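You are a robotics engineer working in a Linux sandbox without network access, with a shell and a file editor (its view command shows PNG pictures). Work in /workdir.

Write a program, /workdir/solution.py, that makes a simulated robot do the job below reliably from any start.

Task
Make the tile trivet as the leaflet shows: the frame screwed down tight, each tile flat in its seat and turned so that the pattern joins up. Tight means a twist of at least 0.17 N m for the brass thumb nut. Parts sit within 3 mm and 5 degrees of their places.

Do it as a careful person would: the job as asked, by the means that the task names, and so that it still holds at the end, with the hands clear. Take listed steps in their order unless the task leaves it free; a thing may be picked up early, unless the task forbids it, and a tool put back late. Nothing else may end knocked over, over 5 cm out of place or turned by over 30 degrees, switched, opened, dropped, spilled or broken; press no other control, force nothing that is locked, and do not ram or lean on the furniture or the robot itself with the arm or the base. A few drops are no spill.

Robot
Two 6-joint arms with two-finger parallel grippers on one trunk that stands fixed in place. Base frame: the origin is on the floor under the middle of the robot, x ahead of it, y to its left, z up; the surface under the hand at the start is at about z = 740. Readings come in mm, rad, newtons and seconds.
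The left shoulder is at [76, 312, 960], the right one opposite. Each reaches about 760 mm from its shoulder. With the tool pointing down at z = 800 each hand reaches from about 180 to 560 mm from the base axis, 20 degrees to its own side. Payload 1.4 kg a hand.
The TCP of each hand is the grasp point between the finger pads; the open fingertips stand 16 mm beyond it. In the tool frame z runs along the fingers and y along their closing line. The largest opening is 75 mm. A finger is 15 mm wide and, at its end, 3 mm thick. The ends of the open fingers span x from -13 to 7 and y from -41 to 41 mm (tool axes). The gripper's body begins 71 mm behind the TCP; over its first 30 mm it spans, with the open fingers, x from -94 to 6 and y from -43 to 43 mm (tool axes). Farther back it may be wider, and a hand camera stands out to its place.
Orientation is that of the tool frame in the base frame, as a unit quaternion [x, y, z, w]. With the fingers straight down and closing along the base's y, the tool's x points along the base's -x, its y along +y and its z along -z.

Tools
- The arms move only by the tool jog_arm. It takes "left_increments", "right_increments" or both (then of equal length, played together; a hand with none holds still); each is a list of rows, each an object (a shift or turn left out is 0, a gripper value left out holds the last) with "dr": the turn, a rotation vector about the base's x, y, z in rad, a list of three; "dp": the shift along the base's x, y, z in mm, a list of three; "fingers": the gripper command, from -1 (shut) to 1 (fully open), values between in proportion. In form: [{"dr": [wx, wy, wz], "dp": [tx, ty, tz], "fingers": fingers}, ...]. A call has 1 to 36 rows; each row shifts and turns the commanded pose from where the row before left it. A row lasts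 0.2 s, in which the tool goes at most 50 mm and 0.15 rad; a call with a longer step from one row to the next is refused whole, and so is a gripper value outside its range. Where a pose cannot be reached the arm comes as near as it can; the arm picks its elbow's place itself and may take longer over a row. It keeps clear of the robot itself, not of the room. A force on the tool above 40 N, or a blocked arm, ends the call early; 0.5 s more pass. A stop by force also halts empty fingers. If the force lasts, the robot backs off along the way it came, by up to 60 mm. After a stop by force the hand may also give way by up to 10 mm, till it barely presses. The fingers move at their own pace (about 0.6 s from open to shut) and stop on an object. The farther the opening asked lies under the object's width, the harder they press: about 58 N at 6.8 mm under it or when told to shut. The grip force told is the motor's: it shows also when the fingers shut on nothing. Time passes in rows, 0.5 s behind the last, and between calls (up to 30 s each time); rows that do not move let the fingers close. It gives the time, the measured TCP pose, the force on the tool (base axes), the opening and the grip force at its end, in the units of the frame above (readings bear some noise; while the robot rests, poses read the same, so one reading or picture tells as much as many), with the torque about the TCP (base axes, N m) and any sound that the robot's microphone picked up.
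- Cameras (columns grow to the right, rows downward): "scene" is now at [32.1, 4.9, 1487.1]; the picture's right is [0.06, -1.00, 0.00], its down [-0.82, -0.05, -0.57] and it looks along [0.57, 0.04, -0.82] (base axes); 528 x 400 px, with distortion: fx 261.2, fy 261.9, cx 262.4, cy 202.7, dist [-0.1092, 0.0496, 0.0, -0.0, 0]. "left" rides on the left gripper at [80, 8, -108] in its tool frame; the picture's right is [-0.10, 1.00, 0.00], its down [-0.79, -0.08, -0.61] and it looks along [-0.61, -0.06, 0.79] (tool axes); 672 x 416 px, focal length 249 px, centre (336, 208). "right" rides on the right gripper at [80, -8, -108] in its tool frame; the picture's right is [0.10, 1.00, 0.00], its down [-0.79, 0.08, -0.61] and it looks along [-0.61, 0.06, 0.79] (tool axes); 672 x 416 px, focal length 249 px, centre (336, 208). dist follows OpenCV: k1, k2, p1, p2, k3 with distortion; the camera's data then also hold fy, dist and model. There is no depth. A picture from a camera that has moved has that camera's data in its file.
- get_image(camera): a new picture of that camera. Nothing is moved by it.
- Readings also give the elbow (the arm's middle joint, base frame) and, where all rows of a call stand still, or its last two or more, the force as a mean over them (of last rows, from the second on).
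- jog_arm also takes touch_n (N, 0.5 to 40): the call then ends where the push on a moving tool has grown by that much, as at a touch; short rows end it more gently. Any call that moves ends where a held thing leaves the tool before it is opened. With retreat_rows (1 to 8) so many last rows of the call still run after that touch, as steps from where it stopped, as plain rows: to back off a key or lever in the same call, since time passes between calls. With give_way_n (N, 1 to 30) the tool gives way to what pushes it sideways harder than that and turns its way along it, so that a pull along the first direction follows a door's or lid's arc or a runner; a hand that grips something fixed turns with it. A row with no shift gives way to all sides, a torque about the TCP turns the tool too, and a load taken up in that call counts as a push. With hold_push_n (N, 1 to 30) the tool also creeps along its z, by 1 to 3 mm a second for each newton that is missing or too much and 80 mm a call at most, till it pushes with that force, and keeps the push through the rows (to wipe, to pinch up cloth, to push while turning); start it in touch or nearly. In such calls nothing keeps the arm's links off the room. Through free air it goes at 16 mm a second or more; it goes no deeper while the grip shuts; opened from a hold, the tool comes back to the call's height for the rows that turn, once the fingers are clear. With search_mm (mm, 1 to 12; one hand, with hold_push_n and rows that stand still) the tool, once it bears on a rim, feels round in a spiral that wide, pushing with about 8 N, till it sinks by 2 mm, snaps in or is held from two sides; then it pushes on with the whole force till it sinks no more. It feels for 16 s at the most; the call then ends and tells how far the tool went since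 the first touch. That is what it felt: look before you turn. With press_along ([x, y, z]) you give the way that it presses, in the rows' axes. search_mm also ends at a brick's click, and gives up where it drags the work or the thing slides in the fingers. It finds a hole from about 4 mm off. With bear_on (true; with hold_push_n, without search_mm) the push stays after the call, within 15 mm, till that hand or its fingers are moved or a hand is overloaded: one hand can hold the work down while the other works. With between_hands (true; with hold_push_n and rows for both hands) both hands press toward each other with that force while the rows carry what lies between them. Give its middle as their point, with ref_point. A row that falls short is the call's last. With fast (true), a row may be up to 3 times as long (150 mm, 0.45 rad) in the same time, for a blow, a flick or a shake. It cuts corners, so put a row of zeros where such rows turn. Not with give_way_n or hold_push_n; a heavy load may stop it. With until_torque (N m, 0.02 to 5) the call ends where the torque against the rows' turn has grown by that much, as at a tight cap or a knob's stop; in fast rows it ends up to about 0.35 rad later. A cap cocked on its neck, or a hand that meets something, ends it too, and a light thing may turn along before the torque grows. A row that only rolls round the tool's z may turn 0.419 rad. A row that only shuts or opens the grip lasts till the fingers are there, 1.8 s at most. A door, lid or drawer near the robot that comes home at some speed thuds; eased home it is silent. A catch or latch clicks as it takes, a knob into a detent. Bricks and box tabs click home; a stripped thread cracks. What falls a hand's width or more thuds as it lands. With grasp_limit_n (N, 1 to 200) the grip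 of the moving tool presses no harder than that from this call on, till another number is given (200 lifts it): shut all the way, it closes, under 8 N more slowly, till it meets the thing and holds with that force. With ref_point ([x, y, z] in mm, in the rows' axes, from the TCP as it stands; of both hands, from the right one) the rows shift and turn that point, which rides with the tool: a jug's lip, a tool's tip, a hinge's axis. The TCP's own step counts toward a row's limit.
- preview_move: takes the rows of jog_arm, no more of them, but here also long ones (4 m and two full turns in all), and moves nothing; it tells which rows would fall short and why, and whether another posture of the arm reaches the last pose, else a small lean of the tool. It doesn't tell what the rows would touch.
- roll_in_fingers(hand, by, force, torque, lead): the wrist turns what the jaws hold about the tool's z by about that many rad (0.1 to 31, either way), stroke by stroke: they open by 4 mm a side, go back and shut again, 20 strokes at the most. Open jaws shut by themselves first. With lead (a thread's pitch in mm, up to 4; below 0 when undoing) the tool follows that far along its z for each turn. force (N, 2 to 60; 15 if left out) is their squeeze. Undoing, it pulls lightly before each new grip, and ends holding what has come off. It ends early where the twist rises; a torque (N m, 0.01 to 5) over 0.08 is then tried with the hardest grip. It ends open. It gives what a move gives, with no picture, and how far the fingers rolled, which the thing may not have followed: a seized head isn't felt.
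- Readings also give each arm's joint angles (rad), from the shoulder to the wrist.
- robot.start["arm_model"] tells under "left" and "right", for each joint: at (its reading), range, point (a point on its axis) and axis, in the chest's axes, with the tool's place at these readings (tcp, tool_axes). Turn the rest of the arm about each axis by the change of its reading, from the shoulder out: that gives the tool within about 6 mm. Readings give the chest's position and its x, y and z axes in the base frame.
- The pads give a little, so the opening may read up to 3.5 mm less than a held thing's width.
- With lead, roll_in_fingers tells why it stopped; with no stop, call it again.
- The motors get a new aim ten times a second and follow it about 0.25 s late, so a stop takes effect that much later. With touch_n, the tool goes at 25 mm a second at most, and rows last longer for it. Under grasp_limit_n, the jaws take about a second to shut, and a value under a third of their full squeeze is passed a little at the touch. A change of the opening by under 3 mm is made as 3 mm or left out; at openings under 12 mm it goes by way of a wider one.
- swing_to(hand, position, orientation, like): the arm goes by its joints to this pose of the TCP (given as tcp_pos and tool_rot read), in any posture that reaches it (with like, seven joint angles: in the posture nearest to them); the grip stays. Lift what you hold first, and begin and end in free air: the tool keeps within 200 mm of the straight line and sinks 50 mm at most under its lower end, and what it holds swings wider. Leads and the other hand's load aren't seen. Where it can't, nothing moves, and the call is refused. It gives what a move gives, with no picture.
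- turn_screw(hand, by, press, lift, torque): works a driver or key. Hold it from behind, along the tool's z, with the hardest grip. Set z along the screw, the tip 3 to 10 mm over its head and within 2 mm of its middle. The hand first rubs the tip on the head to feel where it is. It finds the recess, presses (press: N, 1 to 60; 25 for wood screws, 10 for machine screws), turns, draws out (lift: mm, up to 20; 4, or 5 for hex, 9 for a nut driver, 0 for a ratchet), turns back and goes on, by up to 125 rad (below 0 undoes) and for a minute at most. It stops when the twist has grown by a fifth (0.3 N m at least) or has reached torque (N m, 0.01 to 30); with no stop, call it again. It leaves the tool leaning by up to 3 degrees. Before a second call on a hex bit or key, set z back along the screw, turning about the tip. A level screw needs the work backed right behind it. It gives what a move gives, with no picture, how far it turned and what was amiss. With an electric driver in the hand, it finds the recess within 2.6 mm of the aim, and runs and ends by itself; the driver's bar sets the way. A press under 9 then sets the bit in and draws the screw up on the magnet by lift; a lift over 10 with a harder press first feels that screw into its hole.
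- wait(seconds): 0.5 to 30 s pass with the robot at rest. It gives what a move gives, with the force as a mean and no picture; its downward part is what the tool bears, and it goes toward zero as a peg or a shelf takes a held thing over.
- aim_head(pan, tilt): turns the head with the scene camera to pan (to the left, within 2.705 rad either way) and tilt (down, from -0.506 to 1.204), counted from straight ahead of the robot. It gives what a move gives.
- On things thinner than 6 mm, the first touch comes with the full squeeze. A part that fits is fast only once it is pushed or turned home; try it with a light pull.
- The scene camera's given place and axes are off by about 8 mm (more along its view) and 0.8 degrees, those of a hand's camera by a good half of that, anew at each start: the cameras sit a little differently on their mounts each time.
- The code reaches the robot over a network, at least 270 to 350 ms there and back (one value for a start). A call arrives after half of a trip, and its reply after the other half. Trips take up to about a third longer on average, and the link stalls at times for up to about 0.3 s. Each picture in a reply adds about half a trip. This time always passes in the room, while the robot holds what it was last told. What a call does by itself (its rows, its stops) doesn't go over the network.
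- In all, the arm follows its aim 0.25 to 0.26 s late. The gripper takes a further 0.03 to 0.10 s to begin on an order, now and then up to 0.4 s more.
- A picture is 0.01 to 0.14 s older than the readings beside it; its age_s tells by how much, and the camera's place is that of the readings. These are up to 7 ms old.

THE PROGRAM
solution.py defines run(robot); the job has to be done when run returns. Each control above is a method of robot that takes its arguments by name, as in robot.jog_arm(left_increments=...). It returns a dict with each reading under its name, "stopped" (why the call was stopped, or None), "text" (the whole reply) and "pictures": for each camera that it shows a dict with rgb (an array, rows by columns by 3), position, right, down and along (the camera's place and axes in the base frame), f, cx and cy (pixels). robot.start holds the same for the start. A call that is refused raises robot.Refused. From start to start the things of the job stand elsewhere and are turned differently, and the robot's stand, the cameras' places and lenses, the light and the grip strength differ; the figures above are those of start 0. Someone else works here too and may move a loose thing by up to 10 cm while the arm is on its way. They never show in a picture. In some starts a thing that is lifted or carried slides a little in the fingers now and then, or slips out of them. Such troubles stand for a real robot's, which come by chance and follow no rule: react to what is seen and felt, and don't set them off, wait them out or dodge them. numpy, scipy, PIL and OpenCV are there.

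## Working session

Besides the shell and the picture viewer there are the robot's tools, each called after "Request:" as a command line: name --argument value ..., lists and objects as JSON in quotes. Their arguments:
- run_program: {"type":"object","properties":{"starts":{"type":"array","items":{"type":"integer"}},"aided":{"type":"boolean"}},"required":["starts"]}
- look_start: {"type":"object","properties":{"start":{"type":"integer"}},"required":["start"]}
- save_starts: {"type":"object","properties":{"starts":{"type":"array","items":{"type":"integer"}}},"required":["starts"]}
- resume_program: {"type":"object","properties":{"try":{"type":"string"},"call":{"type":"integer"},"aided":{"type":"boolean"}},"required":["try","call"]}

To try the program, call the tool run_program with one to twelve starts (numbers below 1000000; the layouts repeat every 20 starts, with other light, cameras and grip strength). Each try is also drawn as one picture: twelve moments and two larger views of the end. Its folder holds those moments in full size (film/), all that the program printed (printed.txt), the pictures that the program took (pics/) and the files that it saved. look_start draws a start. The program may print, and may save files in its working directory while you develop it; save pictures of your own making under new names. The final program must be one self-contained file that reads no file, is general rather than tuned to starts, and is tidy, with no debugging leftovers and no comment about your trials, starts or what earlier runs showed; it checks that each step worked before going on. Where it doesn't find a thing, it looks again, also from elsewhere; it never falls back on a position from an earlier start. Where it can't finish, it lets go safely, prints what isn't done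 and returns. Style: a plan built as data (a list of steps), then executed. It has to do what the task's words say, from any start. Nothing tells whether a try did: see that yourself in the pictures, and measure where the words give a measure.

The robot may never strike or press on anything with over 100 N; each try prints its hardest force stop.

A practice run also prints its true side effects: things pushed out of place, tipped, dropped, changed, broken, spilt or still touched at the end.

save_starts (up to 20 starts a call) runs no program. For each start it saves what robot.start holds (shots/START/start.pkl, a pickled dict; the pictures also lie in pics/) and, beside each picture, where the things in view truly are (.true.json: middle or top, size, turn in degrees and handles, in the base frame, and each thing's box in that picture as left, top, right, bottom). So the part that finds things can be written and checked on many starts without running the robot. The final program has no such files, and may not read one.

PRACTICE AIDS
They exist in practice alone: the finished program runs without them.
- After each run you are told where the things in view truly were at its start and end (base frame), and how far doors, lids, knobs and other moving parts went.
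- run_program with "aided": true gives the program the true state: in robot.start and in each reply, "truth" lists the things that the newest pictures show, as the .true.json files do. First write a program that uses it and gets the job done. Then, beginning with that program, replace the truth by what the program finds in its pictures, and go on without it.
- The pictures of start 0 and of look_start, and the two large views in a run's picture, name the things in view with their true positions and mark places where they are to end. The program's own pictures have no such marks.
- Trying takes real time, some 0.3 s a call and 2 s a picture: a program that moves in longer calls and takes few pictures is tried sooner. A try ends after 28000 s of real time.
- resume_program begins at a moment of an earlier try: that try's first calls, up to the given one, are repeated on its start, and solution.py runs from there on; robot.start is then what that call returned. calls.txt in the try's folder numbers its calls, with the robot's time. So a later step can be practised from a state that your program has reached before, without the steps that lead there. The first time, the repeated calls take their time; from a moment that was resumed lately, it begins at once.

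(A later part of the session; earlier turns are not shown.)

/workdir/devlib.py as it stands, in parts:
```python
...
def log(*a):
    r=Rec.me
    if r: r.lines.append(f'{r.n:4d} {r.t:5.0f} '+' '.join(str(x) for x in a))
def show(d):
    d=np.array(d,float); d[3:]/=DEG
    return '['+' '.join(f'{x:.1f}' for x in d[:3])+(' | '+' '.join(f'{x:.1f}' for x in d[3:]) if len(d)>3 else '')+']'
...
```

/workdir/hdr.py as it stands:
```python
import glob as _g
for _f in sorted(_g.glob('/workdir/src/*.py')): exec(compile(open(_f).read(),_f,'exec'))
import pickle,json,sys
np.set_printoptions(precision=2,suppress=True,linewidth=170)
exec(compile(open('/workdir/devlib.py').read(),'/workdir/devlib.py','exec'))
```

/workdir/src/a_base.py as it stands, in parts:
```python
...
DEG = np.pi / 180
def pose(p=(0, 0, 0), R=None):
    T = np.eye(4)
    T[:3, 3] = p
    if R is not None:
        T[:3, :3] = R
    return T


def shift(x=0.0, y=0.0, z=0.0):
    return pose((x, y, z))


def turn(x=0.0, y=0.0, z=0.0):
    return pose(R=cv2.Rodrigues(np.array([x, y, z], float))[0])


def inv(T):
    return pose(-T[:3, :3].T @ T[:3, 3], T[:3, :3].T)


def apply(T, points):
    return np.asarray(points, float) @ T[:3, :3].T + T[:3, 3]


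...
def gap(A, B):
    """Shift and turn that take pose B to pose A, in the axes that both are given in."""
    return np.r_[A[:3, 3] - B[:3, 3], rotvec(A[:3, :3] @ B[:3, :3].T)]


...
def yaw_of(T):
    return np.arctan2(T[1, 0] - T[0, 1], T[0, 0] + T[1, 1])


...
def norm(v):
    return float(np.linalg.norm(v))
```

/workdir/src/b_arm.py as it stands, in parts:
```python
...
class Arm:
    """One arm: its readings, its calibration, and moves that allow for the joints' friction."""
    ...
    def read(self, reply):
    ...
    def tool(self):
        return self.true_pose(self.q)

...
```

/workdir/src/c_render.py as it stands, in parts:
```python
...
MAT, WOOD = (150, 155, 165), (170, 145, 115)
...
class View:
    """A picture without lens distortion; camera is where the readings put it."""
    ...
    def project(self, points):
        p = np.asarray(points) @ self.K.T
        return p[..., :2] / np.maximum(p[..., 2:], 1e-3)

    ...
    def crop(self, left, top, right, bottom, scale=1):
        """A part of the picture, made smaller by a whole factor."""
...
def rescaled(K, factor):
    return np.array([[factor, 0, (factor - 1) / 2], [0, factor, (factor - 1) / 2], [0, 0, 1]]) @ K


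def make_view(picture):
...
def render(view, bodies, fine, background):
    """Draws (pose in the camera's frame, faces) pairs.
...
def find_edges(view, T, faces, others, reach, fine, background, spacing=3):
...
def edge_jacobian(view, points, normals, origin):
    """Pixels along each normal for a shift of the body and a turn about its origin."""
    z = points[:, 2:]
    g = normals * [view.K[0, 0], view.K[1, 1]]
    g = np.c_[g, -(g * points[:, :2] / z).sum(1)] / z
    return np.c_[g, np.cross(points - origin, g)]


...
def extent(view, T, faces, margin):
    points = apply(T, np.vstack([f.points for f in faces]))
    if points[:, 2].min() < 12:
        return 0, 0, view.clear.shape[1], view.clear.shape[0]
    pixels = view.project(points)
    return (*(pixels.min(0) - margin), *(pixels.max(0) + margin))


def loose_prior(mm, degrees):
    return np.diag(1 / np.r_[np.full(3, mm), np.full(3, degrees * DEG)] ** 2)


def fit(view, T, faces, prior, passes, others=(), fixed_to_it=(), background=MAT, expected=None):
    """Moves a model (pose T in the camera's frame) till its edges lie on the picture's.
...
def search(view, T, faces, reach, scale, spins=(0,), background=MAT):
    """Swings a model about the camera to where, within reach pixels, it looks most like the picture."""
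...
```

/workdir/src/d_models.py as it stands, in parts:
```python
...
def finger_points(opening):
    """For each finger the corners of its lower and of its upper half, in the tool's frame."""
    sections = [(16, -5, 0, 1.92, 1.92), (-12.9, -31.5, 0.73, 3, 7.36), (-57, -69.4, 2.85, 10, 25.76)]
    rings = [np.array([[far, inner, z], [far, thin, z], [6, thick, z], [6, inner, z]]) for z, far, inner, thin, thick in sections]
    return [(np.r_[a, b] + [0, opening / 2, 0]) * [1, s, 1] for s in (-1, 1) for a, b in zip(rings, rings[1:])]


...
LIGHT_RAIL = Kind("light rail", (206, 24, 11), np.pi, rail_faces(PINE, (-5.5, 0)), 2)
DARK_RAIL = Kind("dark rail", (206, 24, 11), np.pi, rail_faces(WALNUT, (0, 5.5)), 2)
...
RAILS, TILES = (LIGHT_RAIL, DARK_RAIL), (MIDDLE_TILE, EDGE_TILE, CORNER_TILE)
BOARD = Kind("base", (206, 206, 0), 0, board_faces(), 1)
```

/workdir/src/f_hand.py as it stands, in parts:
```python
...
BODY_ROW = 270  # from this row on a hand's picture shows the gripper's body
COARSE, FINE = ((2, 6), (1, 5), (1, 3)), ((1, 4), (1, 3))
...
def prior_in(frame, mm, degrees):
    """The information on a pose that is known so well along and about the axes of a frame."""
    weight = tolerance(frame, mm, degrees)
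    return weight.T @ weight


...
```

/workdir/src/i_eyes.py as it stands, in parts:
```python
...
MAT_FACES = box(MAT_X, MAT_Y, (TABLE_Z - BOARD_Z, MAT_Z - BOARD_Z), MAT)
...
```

```bash
cd /workdir; grep -v "found\|cal \|miss" runs/012_start1/log.txt | head -90;  grep -v "found\|cal \|miss" runs/012_start13/log.txt | grep -A14 "TAKE dark"
```

```text
   5     9 board 0.7633482813835144 [530. -84. 757.] 0.8888888888888888 [527.6 -84.7 756.4]
  20    36 calibration [-15.8   2.9   3.1  -7.   11.    8.3   9.9  -0.2  -1.4  -1.2   2.8] [0.1 0.1 0.1 | 0.0 -0.0 0.0]
  36    72 calibration [-24.6   7.3   3.1 -31.7   3.   54.2  -1.5 -14.8 -22.2  -3.    0.3] [-0.0 0.3 -0.0 | 0.1 0.0 0.1]
  38    78 CHECKPOINT 38 
  38    78 TAKE light rail right lean34 side0 az0 tip[-28.5   0.   -2.9] final cost8.9
  40    94   with right lean34 side0 az-1 tip[-28.5   0.   -2.9] final cost8.9 [524.1 -254.9 757.6 | 0.1 0.2 -1.1]
  42    96   tip off [2.8 3.3 4.4 | 0.4 -0.5 0.4]
  44    98   tip off [0.1 -1.3 12.6 | -0.9 0.2 -0.4]
  46   101   tip off [2.1 2.5 0.8 | 0.2 -0.5 0.2]
  48   102   tip off [-0.6 -0.6 -0.2 | -0.7 0.1 -0.3]
  49   104   closed 23.0 50.9
  51   107   hold off [-0.9 -0.1 -0.1 | -0.5 -0.3 -0.3] 23.0
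  51   107 INSERT far rail rest 0.0 slant 18.000000000000007
  53   113   at [-2.1 0.7 24.6 | -17.2 0.4 -0.6] hold [-20.1 0.2 30.0] 0.91
  55   115   at [0.7 1.0 24.6 | -17.4 -0.3 0.1] hold [-19.9 0.2 29.9] 0.91
  57   117   at [0.7 2.6 18.6 | -17.0 -0.3 0.0] hold [-20.2 0.1 30.1] 0.91
  60   122   seated [1.6 -0.8 -1.3 | -0.1 -0.4 0.1] 0.8
  60   122 CHECKPOINT 60 far rail
  60   122 TAKE light rail right lean10 side0 az0 tip[-31.7   0.   -2.9] final cost3.4
  62   128   with right lean10 side0 az-1 tip[-31.7   0.   -2.9] final cost3.4 [521.0 -368.0 757.7 | -0.1 0.0 -1.0]
  64   131   tip off [1.6 1.8 0.5 | 0.4 -0.4 0.2]
  66   134   tip off [1.0 0.3 -1.4 | -0.2 0.1 0.2]
  69   136   tip off [-0.6 -0.4 -1.7 | -0.6 0.7 -0.1]
  72   139   tip off [-0.2 0.1 -0.9 | -0.5 0.4 -0.0]
  73   139   tip off [-0.2 0.1 -0.9 | -0.4 0.4 -0.0]
  74   142   closed 23.4 51.5
  76   144   hold off [-0.4 -0.2 -0.7 | -0.6 -0.1 0.0] 23.4
  76   144 INSERT near rail rest 0.0 slant 0.0
  78   151   at [1.2 -2.0 27.1 | -0.5 0.4 -0.3] hold [-25.9 0.1 19.3] 1.43
  80   152   at [0.2 -2.2 25.9 | 0.4 -0.6 -0.0] hold [-25.9 0.1 19.4] 1.43
  82   154   at [0.2 -0.8 22.9 | 0.9 -0.5 0.0] hold [-25.8 0.1 19.4] 1.43
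  84   156   at [-0.6 0.9 17.7 | 1.6 -0.2 0.0] hold [-25.9 0.1 19.4] 1.43
  86   160   at [-0.5 0.4 1.9 | -0.0 -0.6 -0.3] hold [-26.0 -0.0 18.7] 1.48
  89   164   seated [-0.5 0.5 -1.0 | 0.7 -0.3 0.1] 1.0
  89   164 CHECKPOINT 89 near rail
  89   164 TAKE dark rail right lean22 side0 az0 tip[-45.1   0.   -2.9] final cost4.0
  91   170   with right lean34 side0 az-1 tip[-28.5   0.   -2.9] final cost4.1 [523.3 -310.7 756.8 | 0.2 0.1 -1.0]
  93   173   tip off [1.0 2.6 2.0 | -0.2 -0.2 0.3]
  95   175   tip off [-1.2 -2.4 13.1 | -0.4 0.3 -0.2]
  97   178   tip off [1.8 -2.3 0.7 | 0.0 -0.4 -0.2]
  99   179   tip off [0.6 -0.2 0.0 | 0.7 -0.1 0.1]
 100   182   closed 23.0 51.0
 102   184   hold off [0.1 -0.2 0.1 | 0.4 -0.1 -0.5] 23.0
 102   184 INSERT left rail rest 0.0 slant 0.0
 104   190   at [-3.2 1.6 20.0 | 0.2 0.6 0.8] hold [-18.8 -0.2 29.2] 1.21
 106   192   at [1.1 -0.9 15.8 | -0.2 -0.5 -0.3] hold [-18.8 -0.2 29.2] 1.21
 108   193   at [-0.1 0.7 15.4 | 0.3 -0.1 0.1] hold [-18.8 -0.2 29.2] 1.21
 110   195   at [0.6 0.3 17.3 | -0.1 -0.3 -0.0] hold [-18.7 -0.2 29.0] 1.21
 112   197   at [0.0 -0.6 12.8 | -0.5 -0.0 -0.1] hold [-18.7 -0.2 29.1] 1.21
 114   200   held again 0.67
 114   200   weak held 0.67 174
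 114   200   at [0.2 -0.1 1.5 | 0.1 -0.1 0.1] hold [-18.4 -0.1 29.0] 1.23
 117   205   seated [-1.8 -0.2 0.8 | -0.3 0.5 0.3] 0.75
 117   205 CHECKPOINT 117 left rail
 117   205 TAKE dark rail right lean10 side0 az0 tip[-31.7   0.   -2.9] final cost3.3
 119   210   with right lean10 side0 az-1 tip[-31.7   0.   -2.9] final cost3.3 [515.7 -424.2 769.1 | 2.0 5.0 -0.4]
 121   213   tip off [-2.4 4.1 0.9 | 1.1 -1.5 -0.5]
 123   215   tip off [1.4 0.0 11.7 | -3.2 -2.2 0.0]
 125   218   weak part 0.64 267
 125   218   tip off [-1.8 3.0 -0.4 | 2.1 -1.8 -1.1]
 128   221   tip off [-8.9 -3.3 11.1 | 3.4 9.5 2.4]
 130   224   weak part 0.67 337
 130   224   tip off [0.6 -2.9 5.5 | -16.0 -2.9 -0.4]
 133   230   closed 23.7 50.9
 135   232   hold off [1.3 0.3 -2.4 | 0.3 2.5 -0.6] 23.7
 135   232 INSERT right rail rest 1.5 slant 0.0
 137   237   at [0.6 3.4 23.2 | -1.3 -1.3 0.2] hold [-24.8 -0.1 14.6] 1.23
 139   240   at [0.4 -0.1 15.1 | -0.1 -0.2 -0.1] hold [-24.7 -0.2 14.4] 1.23
 141   241   at [1.1 0.1 16.3 | -0.1 -0.3 -0.0] hold [-24.8 -0.0 14.8] 1.23
 143   243   at [-0.6 -0.1 10.4 | -0.0 0.8 0.2] hold [-24.4 0.1 15.3] 1.23
 145   246   at [-0.5 -0.3 4.7 | -0.1 0.4 0.2] hold [-24.4 0.2 15.8] 1.25
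 148   251   seated [0.2 0.3 -1.3 | -0.2 -0.5 0.1] 0.87
 148   251 CHECKPOINT 148 right rail
 150   257 cpu 18
  93   181 TAKE dark rail right lean10 side0 az0 tip[-31.7   0.   -2.9] to [290.   0.] cost6.6
  95   187   part again 0.6
  95   187   with right lean10 side0 az0 tip[-31.7   0.   -2.9] to [290.   0.] cost6.6 [519.6 -265.2 757.2 | 2.3 0.3 0.7]
  97   191   tip off [-0.6 3.8 0.3 | 1.7 0.4 0.0]
  99   193   weak part 0.65 322
  99   193   tip off [1.4 0.0 7.8 | -0.9 -2.9 -0.7]
 101   196   weak part 0.67 282
 101   196   tip off [-2.4 3.7 -1.4 | 0.5 0.3 0.0]
 104   199   tip off [-2.4 -1.2 4.1 | 4.0 3.6 0.3]
 107   203   tip off [2.6 2.4 -7.2 | -1.7 -0.1 -0.3]
 109   207   closed 0.0 39.7
 109   207 Traceback (most recent call last):
  File "solution.py", line 1641, in run
    try: (globals().get('experiment') or _run)(r)
         ~~~~~~~~~~~~~~~~~~~~~~~~~~~~~~~~~~~~~^^^
```

```bash
cd /workdir; python3 ov.py 012_start0 2 2 170,20,490,270 107p 107 109p 58p; cp v/o.png v/a.png; python3 ov.py 012_start13 3 1.3 170,0,500,270 95 99 101 104 107 107p
```

```text
(no output)
```

View /workdir/v/a.png

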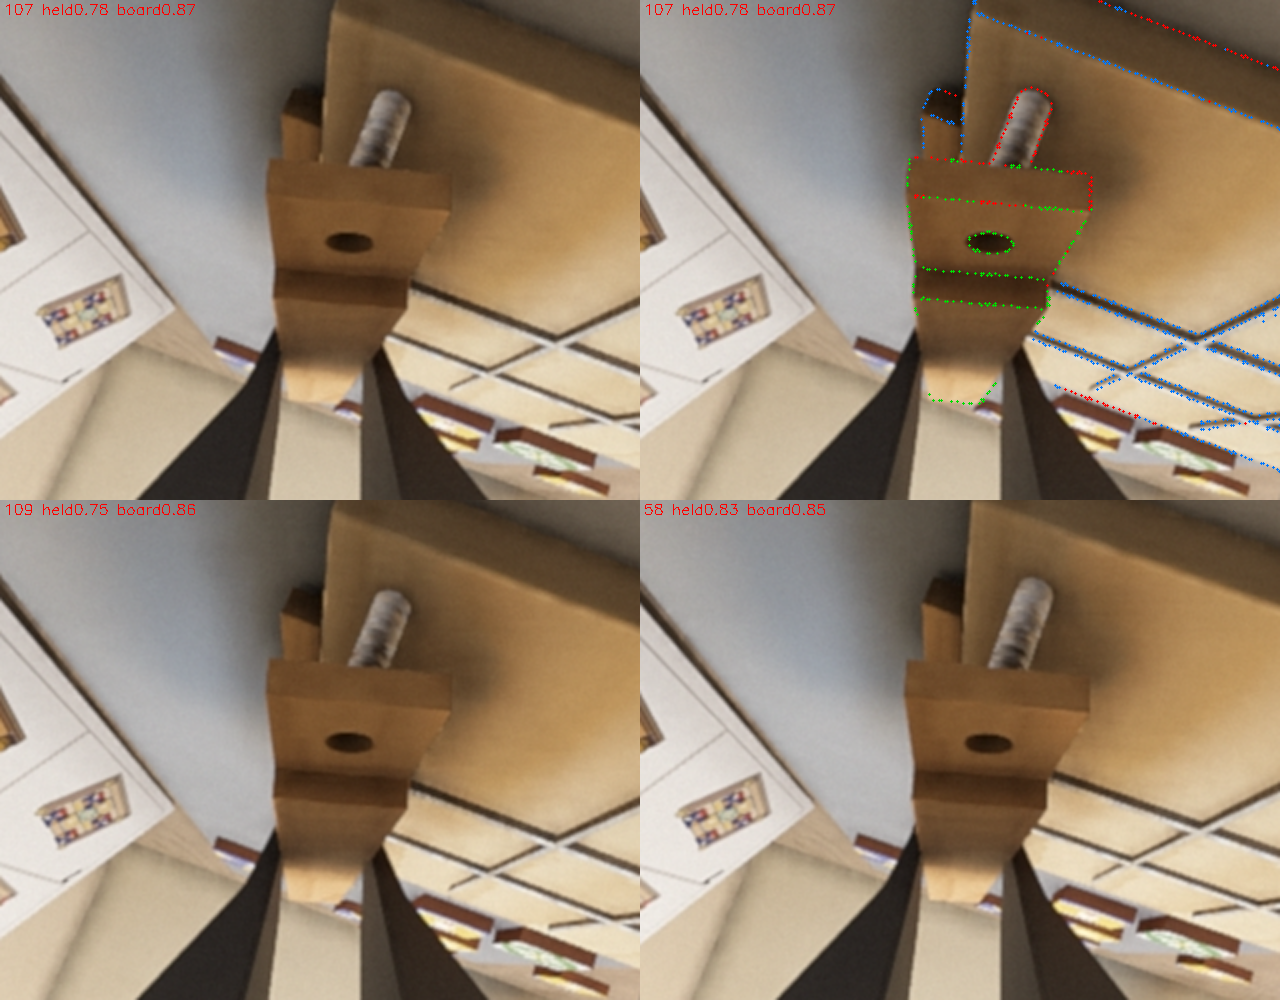

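View /workdir/v/o.png

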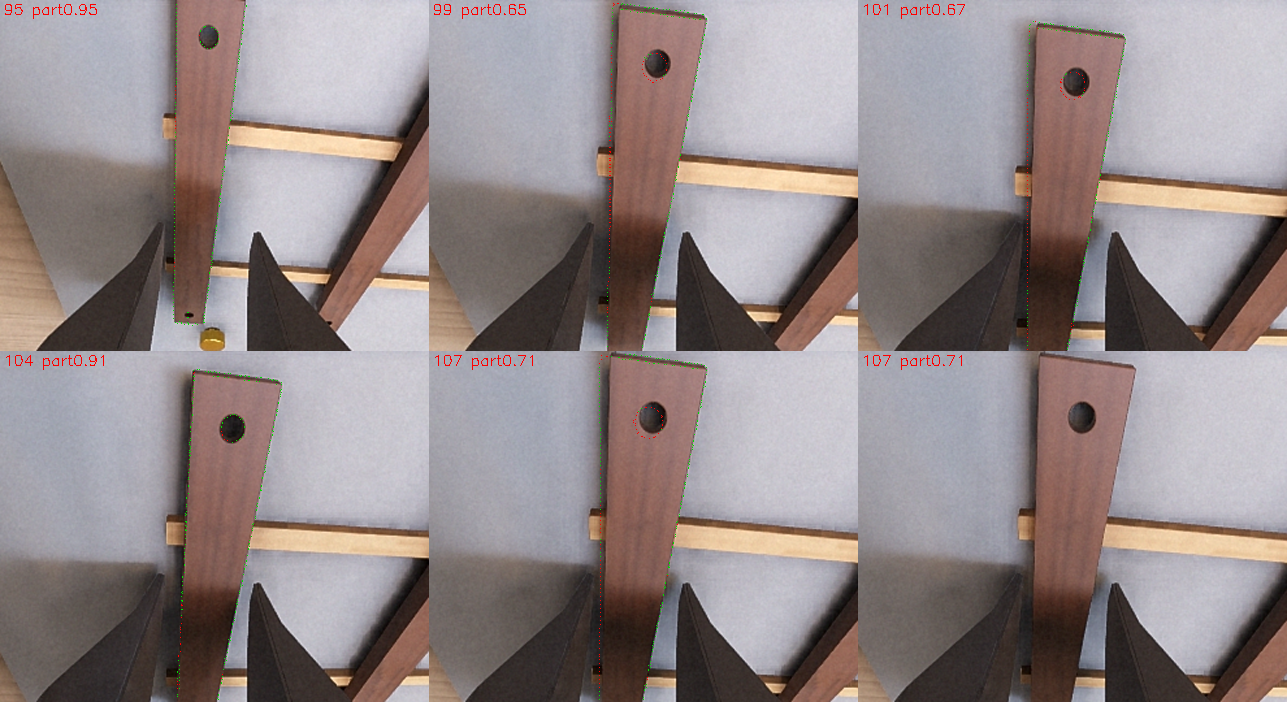

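```bash
cd /workdir; cat > off.py <<'EOF'
# offline access to a run's pictures
exec(open('/workdir/hdr.py').read())
import glob
class Run:
    def __init__(s,name):
        s.d=d=glob.glob(f'/workdir/runs/{name}')[0]; s.R=R=pickle.load(open(d+'/rec.pkl','rb'))
        files=sorted((f for f in glob.glob(d+'/pics/*.png') if not f.split('/')[-1].startswith('000')),key=lambda f:int(f.split('/')[-1].split('_')[0]))
        s.calls=[c for c in R['calls'] if isinstance(c[2],dict)]
        ns=[i+1 for i,c in enumerate(s.calls) if c[0]=='get_image']; s.F=dict(zip(ns,files)); s.traces=R['traces']
    def view(s,n,t=None):
        c=s.calls[n-1]; p=dict(c[2]['pictures'][c[1]['camera']]); p['rgb']=cv2.imread(s.F[n])[...,::-1]
        v=make_view(p)
        t=t or next((t for t in s.traces if t['n']==n),None)
        if t:
            v.camera=t['camera']; v.clear[BODY_ROW:]=False; fingers=np.zeros(v.clear.shape,np.uint8)
            for points in finger_points(t['opening']):
                cv2.fillConvexPoly(fingers,np.int32(np.rint(cv2.convexHull(np.float32(v.project(apply(inv(t['mount']),points)))))),1)
            v.clear&=cv2.dilate(fingers,np.ones((3,3)))==0
        return v
    def at(s,n): return {t['what']:t for t in s.traces if t['n']==n}
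EOF
cat > bun.py <<'EOF'
exec(open('off.py').read())
np.set_printoptions(precision=2)
names='studx study studr studh halfx halfy thick pitch ribw ribh riblen jigh jigout'.split()
def dgeo(P):
    x,y,z=P.T; sx,sy=np.sign(x),np.sign(y); ax,ay=abs(x),abs(y); D=np.zeros((len(P),len(names),3)); cls=np.full(len(P),-1)
    rr=np.hypot(ax-91,ay-91); st=(rr<4)&(z>-.3); cls[st]=0
    D[st,0,0]=sx[st]; D[st,1,1]=sy[st]; D[st,2,0]=(sx*(ax-91)/rr)[st]; D[st,2,1]=(sy*(ay-91)/rr)[st]; D[st,3,2]=z[st]/21
    m=np.maximum(ax,ay); ed=(abs(m-103)<.8)&((z>-.8)|(z<-8.2)); cls[ed]=1+(z[ed]<-5)
    D[ed&(ax>ay),4,0]=sx[ed&(ax>ay)]; D[ed&(ax<ay),5,1]=sy[ed&(ax<ay)]; D[ed,6,2]=z[ed]/9
    for k,(a,s,b,sb) in enumerate(((ax,sx,ay,sy),(ay,sy,ax,sx))):
        r=(abs(a-26.6)<1.6)&(b<72.5)&(z>-.5); cls[r]=3
        D[r,7,k]=s[r]/2; D[r,8,k]=(s*np.sign(a-26.6))[r]/2; D[r,9,2]=z[r]/2.8; e=r&(b>70.8); D[e,10,1-k]=sb[e]
    j=(m>103.8); cls[j]=4; D[j,11,2]=((z+9)/6)[j]; o=j&(m>111.5); D[o&(ax>ay),12,0]=sx[o&(ax>ay)]; D[o&(ax<ay),12,1]=sy[o&(ax<ay)]
    return D,cls
data=[]
for rn in ['012_start0','012_start1','012_start11','012_start13']:
    r=Run(rn); st=pickle.load(open(r.d+'/state38.pkl','rb')); last=None
    for n in r.F:
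        c=r.calls[n-1]; cam=c[1]['camera']
        if cam=='scene': continue
        a=r.at(n); others=[]
        if n<38:
            H=st['hands'][cam=='right']; arm=Arm.__new__(Arm); arm.name=cam; arm.calibration=H['calibration']; arm.read(r.calls[n-2][2])
            v=r.view(n,dict(camera=arm.tool@H['mount'],mount=H['mount'],opening=75)); T=inv(v.camera)@st['board']
            if norm(T[:3,3])>330: continue
            f=fit(v,T,BOARD.faces,loose_prior(5,1),((4,4),)+COARSE+FINE); T=f.T
            if f.agree<.7: continue
        elif 'board' in a and 'held' in a and n<int(open(r.d+'/log.txt').read().split('seated')[0].split('\n')[-1].split()[0] if 'seated' in open(r.d+'/log.txt').read() else 999):
            T=a['board']['T']
            if last is not None and norm(gap(T,last)[:3])<3: continue
            last=T; v=r.view(n); others=[(a['held']['T'],LIGHT_RAIL.faces)]
        else: continue
        e=find_edges(v,T,BOARD.faces,others,4,3,MAT,3)
        k=np.argmax(e.scores*np.exp(-.5*(e.shifts/2.5)**2),1); i=np.arange(len(k)); sh,sc=e.shifts[i,k],e.scores[i,k]; ok=sc>.7
        P=apply(inv(T),e.points); D,cls=dgeo(P); J=edge_jacobian(v,e.points,e.normals,T[:3,3])
        G=np.einsum('nc,nkc->nk',J[:,:3]@T[:3,:3],D); u=e.pixels-v.K[:2,2]; r2=(u**2).sum(1)/v.K[0,0]**2; un=(u*e.normals).sum(1)
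        C=np.c_[un/100,un*r2/100,e.normals,u[:,0]*e.normals[:,0]/100]
        data.append((rn+cam,n,J[ok],G[ok],C[ok],sh[ok],cls[ok],P[ok],e.points[ok,2]))
pickle.dump((names,data),open('bun.pkl','wb')); print(len(data))
EOF
python3 bun.py; cat > bun2.py <<'EOF'
import pickle,numpy as np
np.set_printoptions(precision=2,suppress=True,linewidth=170)
names,data=pickle.load(open('bun.pkl','rb')); cams=sorted({d[0] for d in data}); ng=len(names)
for usecam in (0,1):
    N=ng+5*len(cams); x=np.zeros(N); ps=[np.zeros(6) for d in data]
    prior=np.r_[np.full(ng,1.),np.tile(np.array([.5,.5,.3,.3,3])**2 if usecam else np.full(5,1e9),len(cams))]; prior[[0,1]]=1; prior[4:6]=1; prior[7]=1e4
    for it in range(12):
        H=np.diag(prior); b=np.zeros(N); res=[]
        for i,(c,n,J,G,C,sh,cls,P,z) in enumerate(data):
            A=np.zeros((len(sh),N)); A[:,:ng]=G; k=ng+5*cams.index(c); A[:,k:k+5]=C
            e=sh-A@x-J@ps[i]; w=1/(1+(e/(1.5 if it<3 else .7))**2)**2*(cls>=0)
            M=np.linalg.inv((J.T*w)@J+np.eye(6)*1e-3); ps[i]=M@(J.T*w)@(sh-A@x); B=(A.T*w)@J
            H+=(A.T*w)@A-B@M@B.T; b+=(A.T*w)@sh-B@M@(J.T*w)@sh; res.append(np.c_[e,cls])
        x=np.linalg.solve(H,b)
    res=np.vstack(res); print(dict(zip(names,x[:ng].round(2).tolist())))
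    print([(k,int((res[:,1]==k).sum()),round(float(np.median(abs(res[res[:,1]==k,0]))),2)) for k in range(5)])
    if usecam:
        for i,c in enumerate(cams): print(c,x[ng+5*i:ng+5*i+5])
EOF
python3 bun2.py
```

```text
Traceback (most recent call last):
  File "/workdir/bun.py", line 23, in <module>
    H=st['hands'][cam=='right']; arm=Arm.__new__(Arm); arm.name=cam; arm.calibration=H['calibration']; arm.read(r.calls[n-2][2])
                                                                                                       ~~~~~~~~^^^^^^^^^^^^^^^^^
  File "/workdir/src/b_arm.py", line 101, in read
    a = np.array(reply[self.name + "_joint angles"])
                 ~~~~~^^^^^^^^^^^^^^^^^^^^^^^^^^^^^
KeyError: 'left_joint angles'
Traceback (most recent call last):
  File "/workdir/bun2.py", line 3, in <module>
    names,data=pickle.load(open('bun.pkl','rb')); cams=sorted({d[0] for d in data}); ng=len(names)
                           ~~~~^^^^^^^^^^^^^^^^
FileNotFoundError: [Errno 2] No such file or directory: 'bun.pkl'
```

```bash
cd /workdir; python3 - <<'EOF'
exec(open('off.py').read())
r=Run('012_start0')
for i in range(4,12): print(i+1,r.calls[i][0],r.calls[i][1].get('camera'),list(r.calls[i][2])[:6])
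EOF
sed -i "s/arm.read(r.calls\[n-2\]\[2\])/arm.read(next(c[2] for c in r.calls[n-2::-1] if c[0]!='get_image'))/" bun.py; python3 bun.py; python3 bun2.py
```

```text
5 get_image scene ['stopped', 'text', 'taken', 'pictures']
6 get_image left ['stopped', 'text', 'taken', 'pictures']
7 jog_arm None ['stopped', 'text', 'time_s', 'left_tcp_pos', 'left_tool_rot', 'left_contact_force']
8 get_image left ['stopped', 'text', 'taken', 'pictures']
9 jog_arm None ['stopped', 'text', 'time_s', 'left_tcp_pos', 'left_tool_rot', 'left_contact_force']
10 get_image left ['stopped', 'text', 'taken', 'pictures']
11 jog_arm None ['stopped', 'text', 'time_s', 'left_tcp_pos', 'left_tool_rot', 'left_contact_force']
12 get_image left ['stopped', 'text', 'taken', 'pictures']
77
{'studx': 0.09, 'study': 0.21, 'studr': 0.09, 'studh': 0.39, 'halfx': 0.04, 'halfy': 0.06, 'thick': 0.05, 'pitch': -0.01, 'ribw': -0.09, 'ribh': 0.06, 'riblen': 0.34, 'jigh': 0.11, 'jigout': 0.12}
[(0, 1746, 0.35), (1, 11976, 0.11), (2, 1334, 0.25), (3, 21910, 0.12), (4, 6497, 0.12)]
{'studx': 0.13, 'study': 0.18, 'studr': 0.1, 'studh': 0.35, 'halfx': 0.05, 'halfy': 0.01, 'thick': 0.14, 'pitch': -0.01, 'ribw': -0.11, 'ribh': 0.07, 'riblen': 0.48, 'jigh': 0.14, 'jigout': 0.09}
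[(0, 1746, 0.47), (1, 11976, 0.37), (2, 1334, 0.87), (3, 21910, 0.47), (4, 6497, 0.36)]
012_start0left [ 0.05 -0.02 -0.52 -0.12  0.05]
012_start0right [-0.1  -0.12 -0.18 -0.95 -0.22]
012_start11left [ 0.2  -0.06 -0.47 -0.12 -0.06]
012_start11right [-0.69 -0.11  0.07 -2.49 -0.13]
012_start13left [ 0.21 -0.03 -0.28  0.28 -0.11]
012_start13right [ 0.1  -0.01 -0.52  0.05 -0.04]
012_start1left [-0.08 -0.01 -0.47  0.11  0.12]
012_start1right [-0.14 -0.09 -0.09 -0.43 -0.08]
```

```bash
cd /workdir; cat > cmp.py <<'EOF'
# cmp.py run n l,t,r,b scale kind : picture | model | blend
exec(open('off.py').read())
rows=[]
l,t,rr,b=[int(v) for v in sys.argv[2].split(',')]; sc=float(sys.argv[3]); kind=globals()[sys.argv[4]]
for spec in sys.argv[5:]:
    rn,n=(spec.split(':') if ':' in spec else (sys.argv[1],spec)); r=Run(rn)
    n=min(r.F,key=lambda k:abs(k-int(n))); v=r.view(n); a=r.at(n); c=v.crop(l,t,rr,b)
    bodies=[(x['T'],BOARD.faces+MAT_FACES if w=='board' else kind.faces) for w,x in a.items()]
    d,_,_=render(c,bodies,3,MAT)
    up=lambda im:cv2.resize(im,None,fx=sc,fy=sc,interpolation=cv2.INTER_CUBIC)
    big=View(None,rescaled(c.K,sc),c.camera,np.ones((int(c.clear.shape[0]*sc),int(c.clear.shape[1]*sc)),bool)); D,_,_=render(big,bodies,1,MAT)
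    E=cv2.Canny(D.astype(np.uint8),20,40); o=up(c.rgb); o[E>0]=(0,255,0)
    rows.append(np.hstack([up(c.rgb),o,up(d)]))
cv2.imwrite('v/o.png',np.vstack(rows)[...,::-1].clip(0,255).astype(np.uint8))
EOF
python3 cmp.py 012_start0 290,50,400,190 4 LIGHT_RAIL 107 012_start1:55
```

```text
(no output)
```

View /workdir/v/o.png

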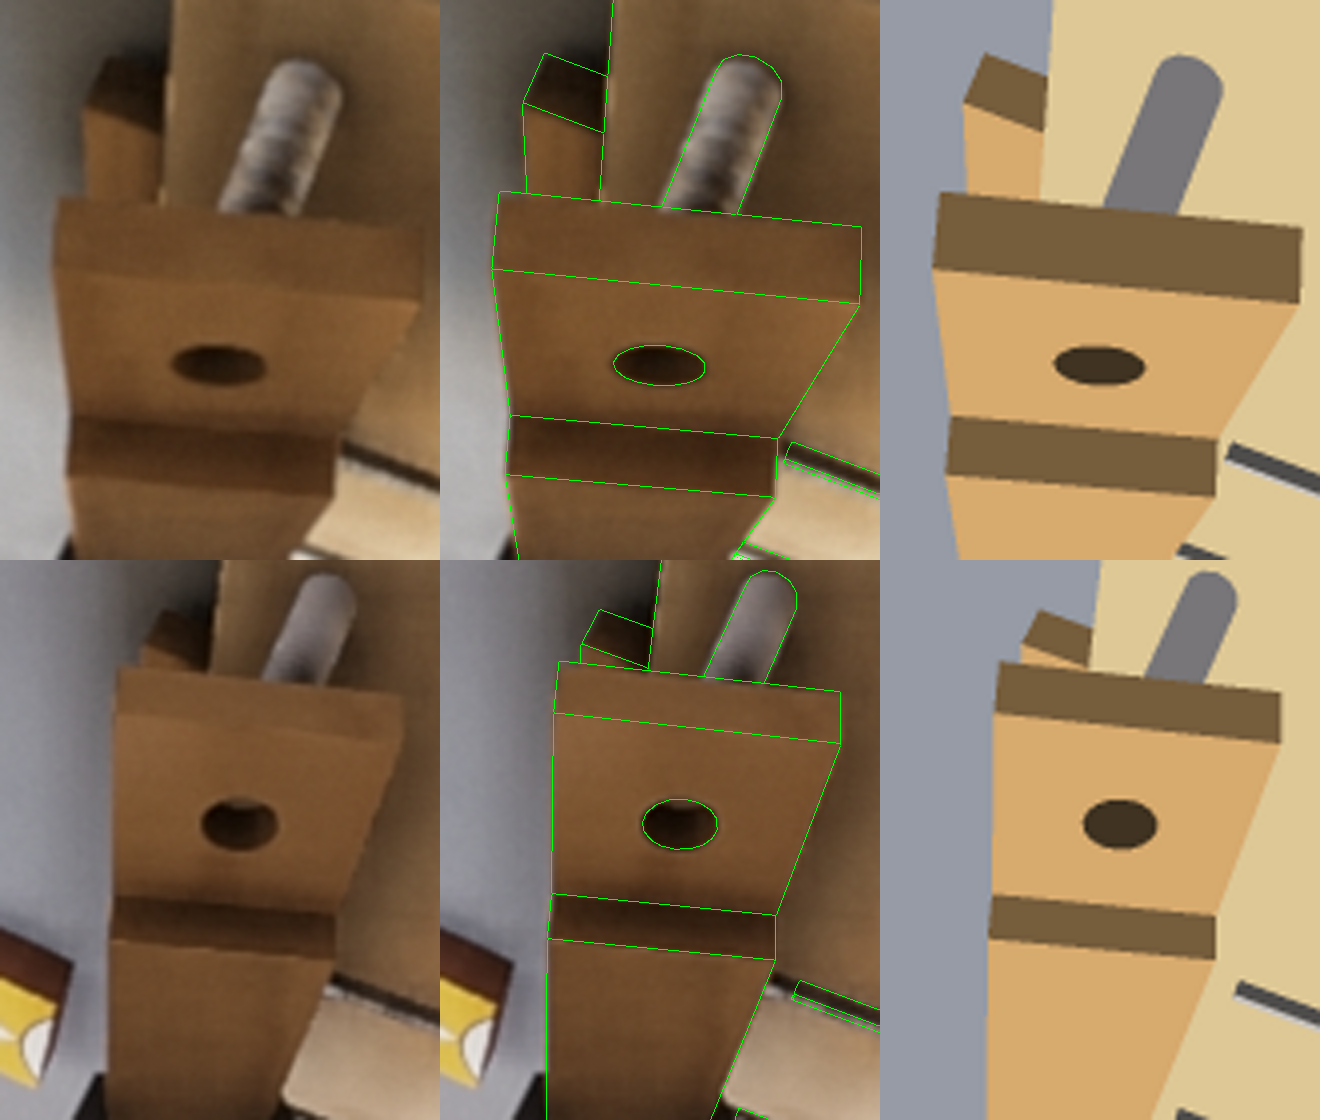

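```bash
cd /workdir; cat > t3.py <<'EOF'
exec(open('off.py').read())
r=Run('012_start13'); t=r.at(95)['part']; W=t['camera']@t['T']; print(show(gap(W,np.eye(4))))
W0=pose((*W[:2,3],760.5))@turn(z=yaw_of(W))
for n in (95,99,101,104,107):
    v=r.view(n)
    for nm,w in (('prev',W),('flat',W0)):
        g=inv(v.camera)@w; s=search(v,g,DARK_RAIL.faces,30,2,np.array([-2,0,2])*DEG)
        out=[]
        for st in (g,s):
          for pr in (prior_in(g,(8,8,8),(10,10,10)),prior_in(g,(8,8,2.5),(.6,.6,5))):
            f=fit(v,st,DARK_RAIL.faces,pr,COARSE,background=WOOD,expected=g); out.append(f'{f.agree:.2f}'+show(gap(v.camera@f.T,W0)))
        print(n,nm,show(gap(v.camera@s,W0)),'\n    ',*out)
EOF
python3 t3.py
```

```text
[519.6 -265.2 757.2 | 2.3 0.3 0.7]
95 prev [0.1 -1.4 -3.2 | 2.0 0.3 -0.2] 
     0.67[-3.8 -1.8 5.9 | -25.4 3.9 1.3] 0.95[0.1 -0.0 -3.7 | 2.4 0.3 -0.0] 0.62[-3.6 -1.7 5.4 | -22.8 3.9 1.2] 0.96[0.1 0.0 -3.7 | 2.4 0.2 0.0]
95 flat [-0.9 -1.5 -0.7 | -0.4 0.3 -0.2] 
     0.66[-3.4 -1.8 5.1 | -23.7 3.5 1.1] 0.95[0.2 -0.2 -3.8 | 0.1 0.2 0.0] 0.65[-3.7 -1.7 5.5 | -21.7 3.9 1.2] 0.95[0.2 -0.2 -3.8 | 0.1 0.2 0.0]
99 prev [-0.7 -1.3 -4.1 | 1.9 0.7 -0.2] 
     0.93[-0.1 -0.1 -3.9 | 0.4 0.0 0.1] 0.94[-0.1 0.1 -4.1 | 2.2 0.2 0.1] 0.69[-1.6 -0.4 -1.4 | 2.3 3.5 0.6] 0.94[-0.1 0.1 -4.1 | 2.2 0.2 0.1]
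99 flat [-1.4 -2.5 -1.6 | -0.9 0.7 -0.4] 
     0.93[-0.1 -0.0 -3.9 | 0.6 0.1 0.1] 0.94[-0.1 -0.1 -3.7 | 0.0 0.0 0.1] 0.69[-1.7 -0.2 -2.2 | 2.2 3.8 0.7] 0.94[-0.1 -0.1 -3.7 | -0.0 -0.1 0.1]
101 prev [-0.6 -2.4 -4.1 | 1.5 0.7 -0.4] 
     0.91[-0.2 -1.7 -4.1 | 0.3 0.0 -0.1] 0.91[-0.2 -1.5 -4.4 | 2.2 0.1 -0.1] 0.72[-1.5 -1.9 -2.3 | 1.8 3.6 0.5] 0.91[-0.2 -1.5 -4.4 | 2.2 0.1 -0.1]
101 flat [-1.3 -3.7 -1.7 | -1.3 0.7 -0.6] 
     0.91[-0.2 -1.7 -4.1 | 0.2 -0.0 -0.1] 0.91[-0.2 -1.8 -3.9 | -0.0 -0.1 -0.1] 0.80[-1.6 -5.1 12.5 | -6.9 -3.6 -1.0] 0.77[-1.3 -3.8 6.7 | -0.1 -0.8 -0.3]
104 prev [-1.4 -2.4 -5.1 | 1.5 1.1 -0.4] 
     0.94[-0.3 -0.4 -5.2 | 0.5 0.3 0.0] 0.94[-0.3 -0.5 -4.7 | 2.2 0.2 -0.0] 0.91[-0.3 -0.2 -6.0 | 0.1 0.6 0.1] 0.94[-0.4 -0.5 -4.7 | 2.1 0.2 -0.0]
104 flat [-1.3 -3.5 -1.9 | -1.3 0.8 -0.6] 
     0.93[-0.3 -0.3 -5.5 | 0.6 0.3 0.0] 0.92[-0.2 -0.2 -5.9 | 0.1 0.2 0.0] 0.69[-1.6 -4.5 9.6 | -2.7 -0.7 -0.3] 0.75[-1.6 -4.2 8.9 | -0.1 -0.6 -0.3]
107 prev [-1.3 -2.4 -4.9 | 1.5 1.1 -0.4] 
     0.74[-1.7 -1.6 0.3 | 2.9 2.9 0.4] 0.91[-0.6 -0.9 -4.2 | 2.3 0.2 -0.0] 0.73[-1.7 -1.6 0.4 | 2.2 2.8 0.4] 0.73[-1.5 -2.3 4.1 | 2.1 0.6 0.0]
107 flat [-2.0 -2.5 -2.4 | -0.9 1.2 -0.4] 
     0.74[-1.6 -1.9 1.4 | 1.1 2.2 0.3] 0.90[-0.6 -1.1 -3.7 | -0.0 -0.0 -0.1] 0.74[-1.7 -1.7 0.3 | 1.8 2.8 0.4] 0.75[-1.4 -2.7 5.4 | -0.1 -0.2 -0.1]
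```

```bash
cd /workdir; cat > bunlib.py <<'EOF'
exec(open('off.py').read())
np.set_printoptions(precision=2)
def edges_of(v,T,faces,others=()):
    e=find_edges(v.crop(*extent(v,T,faces,12)),T,faces,others,3,3,WOOD,2)
    k=np.argmax(e.scores*np.exp(-.5*(e.shifts/2)**2),1); i=np.arange(len(k)); sh,sc=e.shifts[i,k],e.scores[i,k]; ok=sc>.7
    return apply(inv(T),e.points)[ok],edge_jacobian(v,e.points,e.normals,T[:3,3])[ok],sh[ok]
def bundle(data,names,sig):
    """data: (G,J,sh) ; J columns are free per view"""
    N=len(names); x=np.zeros(N); ps=[np.zeros(d[1].shape[1]) for d in data]
    for it in range(15):
        H=np.diag(1/np.asarray(sig,float)**2*np.ones(N)); b=np.zeros(N); keep=[]; res=[]
        for (A,J,sh),p in zip(data,ps):
            e=sh-A@x-J@p; w=1/(1+(e/(1.5 if it<4 else .7))**2)**2; res.append(e)
            M=np.linalg.inv((J.T*w)@J+np.eye(J.shape[1])*1e-2); B=(A.T*w)@J; g=(J.T*w)@sh
            H+=(A.T*w)@A-B@M@B.T; b+=(A.T*w)@sh-B@M@g; keep.append((M,B,g))
        x=np.linalg.solve(H,b); ps=[M@(g-B.T@x) for M,B,g in keep]
    print({n:f'{a:.2f}±{s:.2f}' for n,a,s in zip(names,x,np.sqrt(np.diag(np.linalg.inv(H))))},'med',np.median(abs(np.concatenate(res))).round(2),len(data))
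    return x,ps
EOF
cat > bun3.py <<'EOF'
exec(open('bunlib.py').read())
names='halfw halfl holex holer shoulder top bottom lap'.split()
def dgeo(P,kind):
    x,y,z=P.T; sx,sy=np.sign(x),np.sign(y); ax,ay=abs(x),abs(y); D=np.zeros((len(P),len(names),3))
    rr=np.hypot(ax-91,y); h=rr<5
    D[h,2,0]=sx[h]; D[h,3,0]=(sx*(ax-91)/rr)[h]; D[h,3,1]=(y/rr)[h]
    s=ay>11.2; D[s,0,1]=sy[s]; s=ax>102.2; D[s,1,0]=sx[s]; s=abs(ax-78.2)<.8; D[s,4,0]=sx[s]
    D[z>4.7,5,2]=1; D[z<-4.7,6,2]=1; D[abs(z)<.8,7,2]=1
    return D
for kind in RAILS:
  data=[]
  for rn in ['012_start0','012_start1','012_start11','012_start13']:
    r=Run(rn); L=open(r.d+'/log.txt').read().split('\n'); takes=[(int(l.split()[0]),l.split()[3]) for l in L if ' TAKE ' in l]; last=None
    for t in r.traces:
        k=[c for n,c in takes if n<t['n']][-1]
        if t['what']=='board' or t['agree']<.75 or not kind.name.startswith(k): continue
        T=t['T']
        if t['what']=='held' and last is not None and norm(gap(T,last)[:3])<1: continue
        last=T; v=r.view(t['n']); free=np.eye(6); others=[]
        if t['what']=='seated':
            B=r.at(t['n'])['board']['T']; a=inv(B)@T; T=B@shift(*a[:2,3],5.5)@turn(z=yaw_of(a)); free=np.kron(np.eye(2),B[:3,:3])[:,[0,1,5]]; others=[(B,BOARD.faces)]; print(rn,t['n'],a[2,3].round(2))
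        P,J,sh=edges_of(v,T,kind.faces,others)
        data.append((np.einsum('nc,nkc->nk',J[:,:3]@T[:3,:3],dgeo(P,kind)),J@free,sh))
  print(kind.name); bundle(data,names,[1,1,.01,1,1,.3,.3,.3])
EOF
python3 bun3.py
```

```text
012_start1 60 4.16
012_start1 89 4.54
012_start13 66 4.88
012_start13 93 5.38
light rail
{'halfw': '-0.02±0.02', 'halfl': '0.00±0.03', 'holex': '0.00±0.01', 'holer': '0.06±0.01', 'shoulder': '0.16±0.03', 'top': '-0.13±0.06', 'bottom': '0.48±0.07', 'lap': '-0.02±0.06'} med 0.14 33
012_start1 148 4.2
dark rail
{'halfw': '-0.06±0.04', 'halfl': '0.02±0.06', 'holex': '-0.00±0.01', 'holer': '0.12±0.03', 'shoulder': '0.17±0.93', 'top': '-0.45±0.11', 'bottom': '0.00±0.30', 'lap': '0.12±0.12'} med 0.12 14
```

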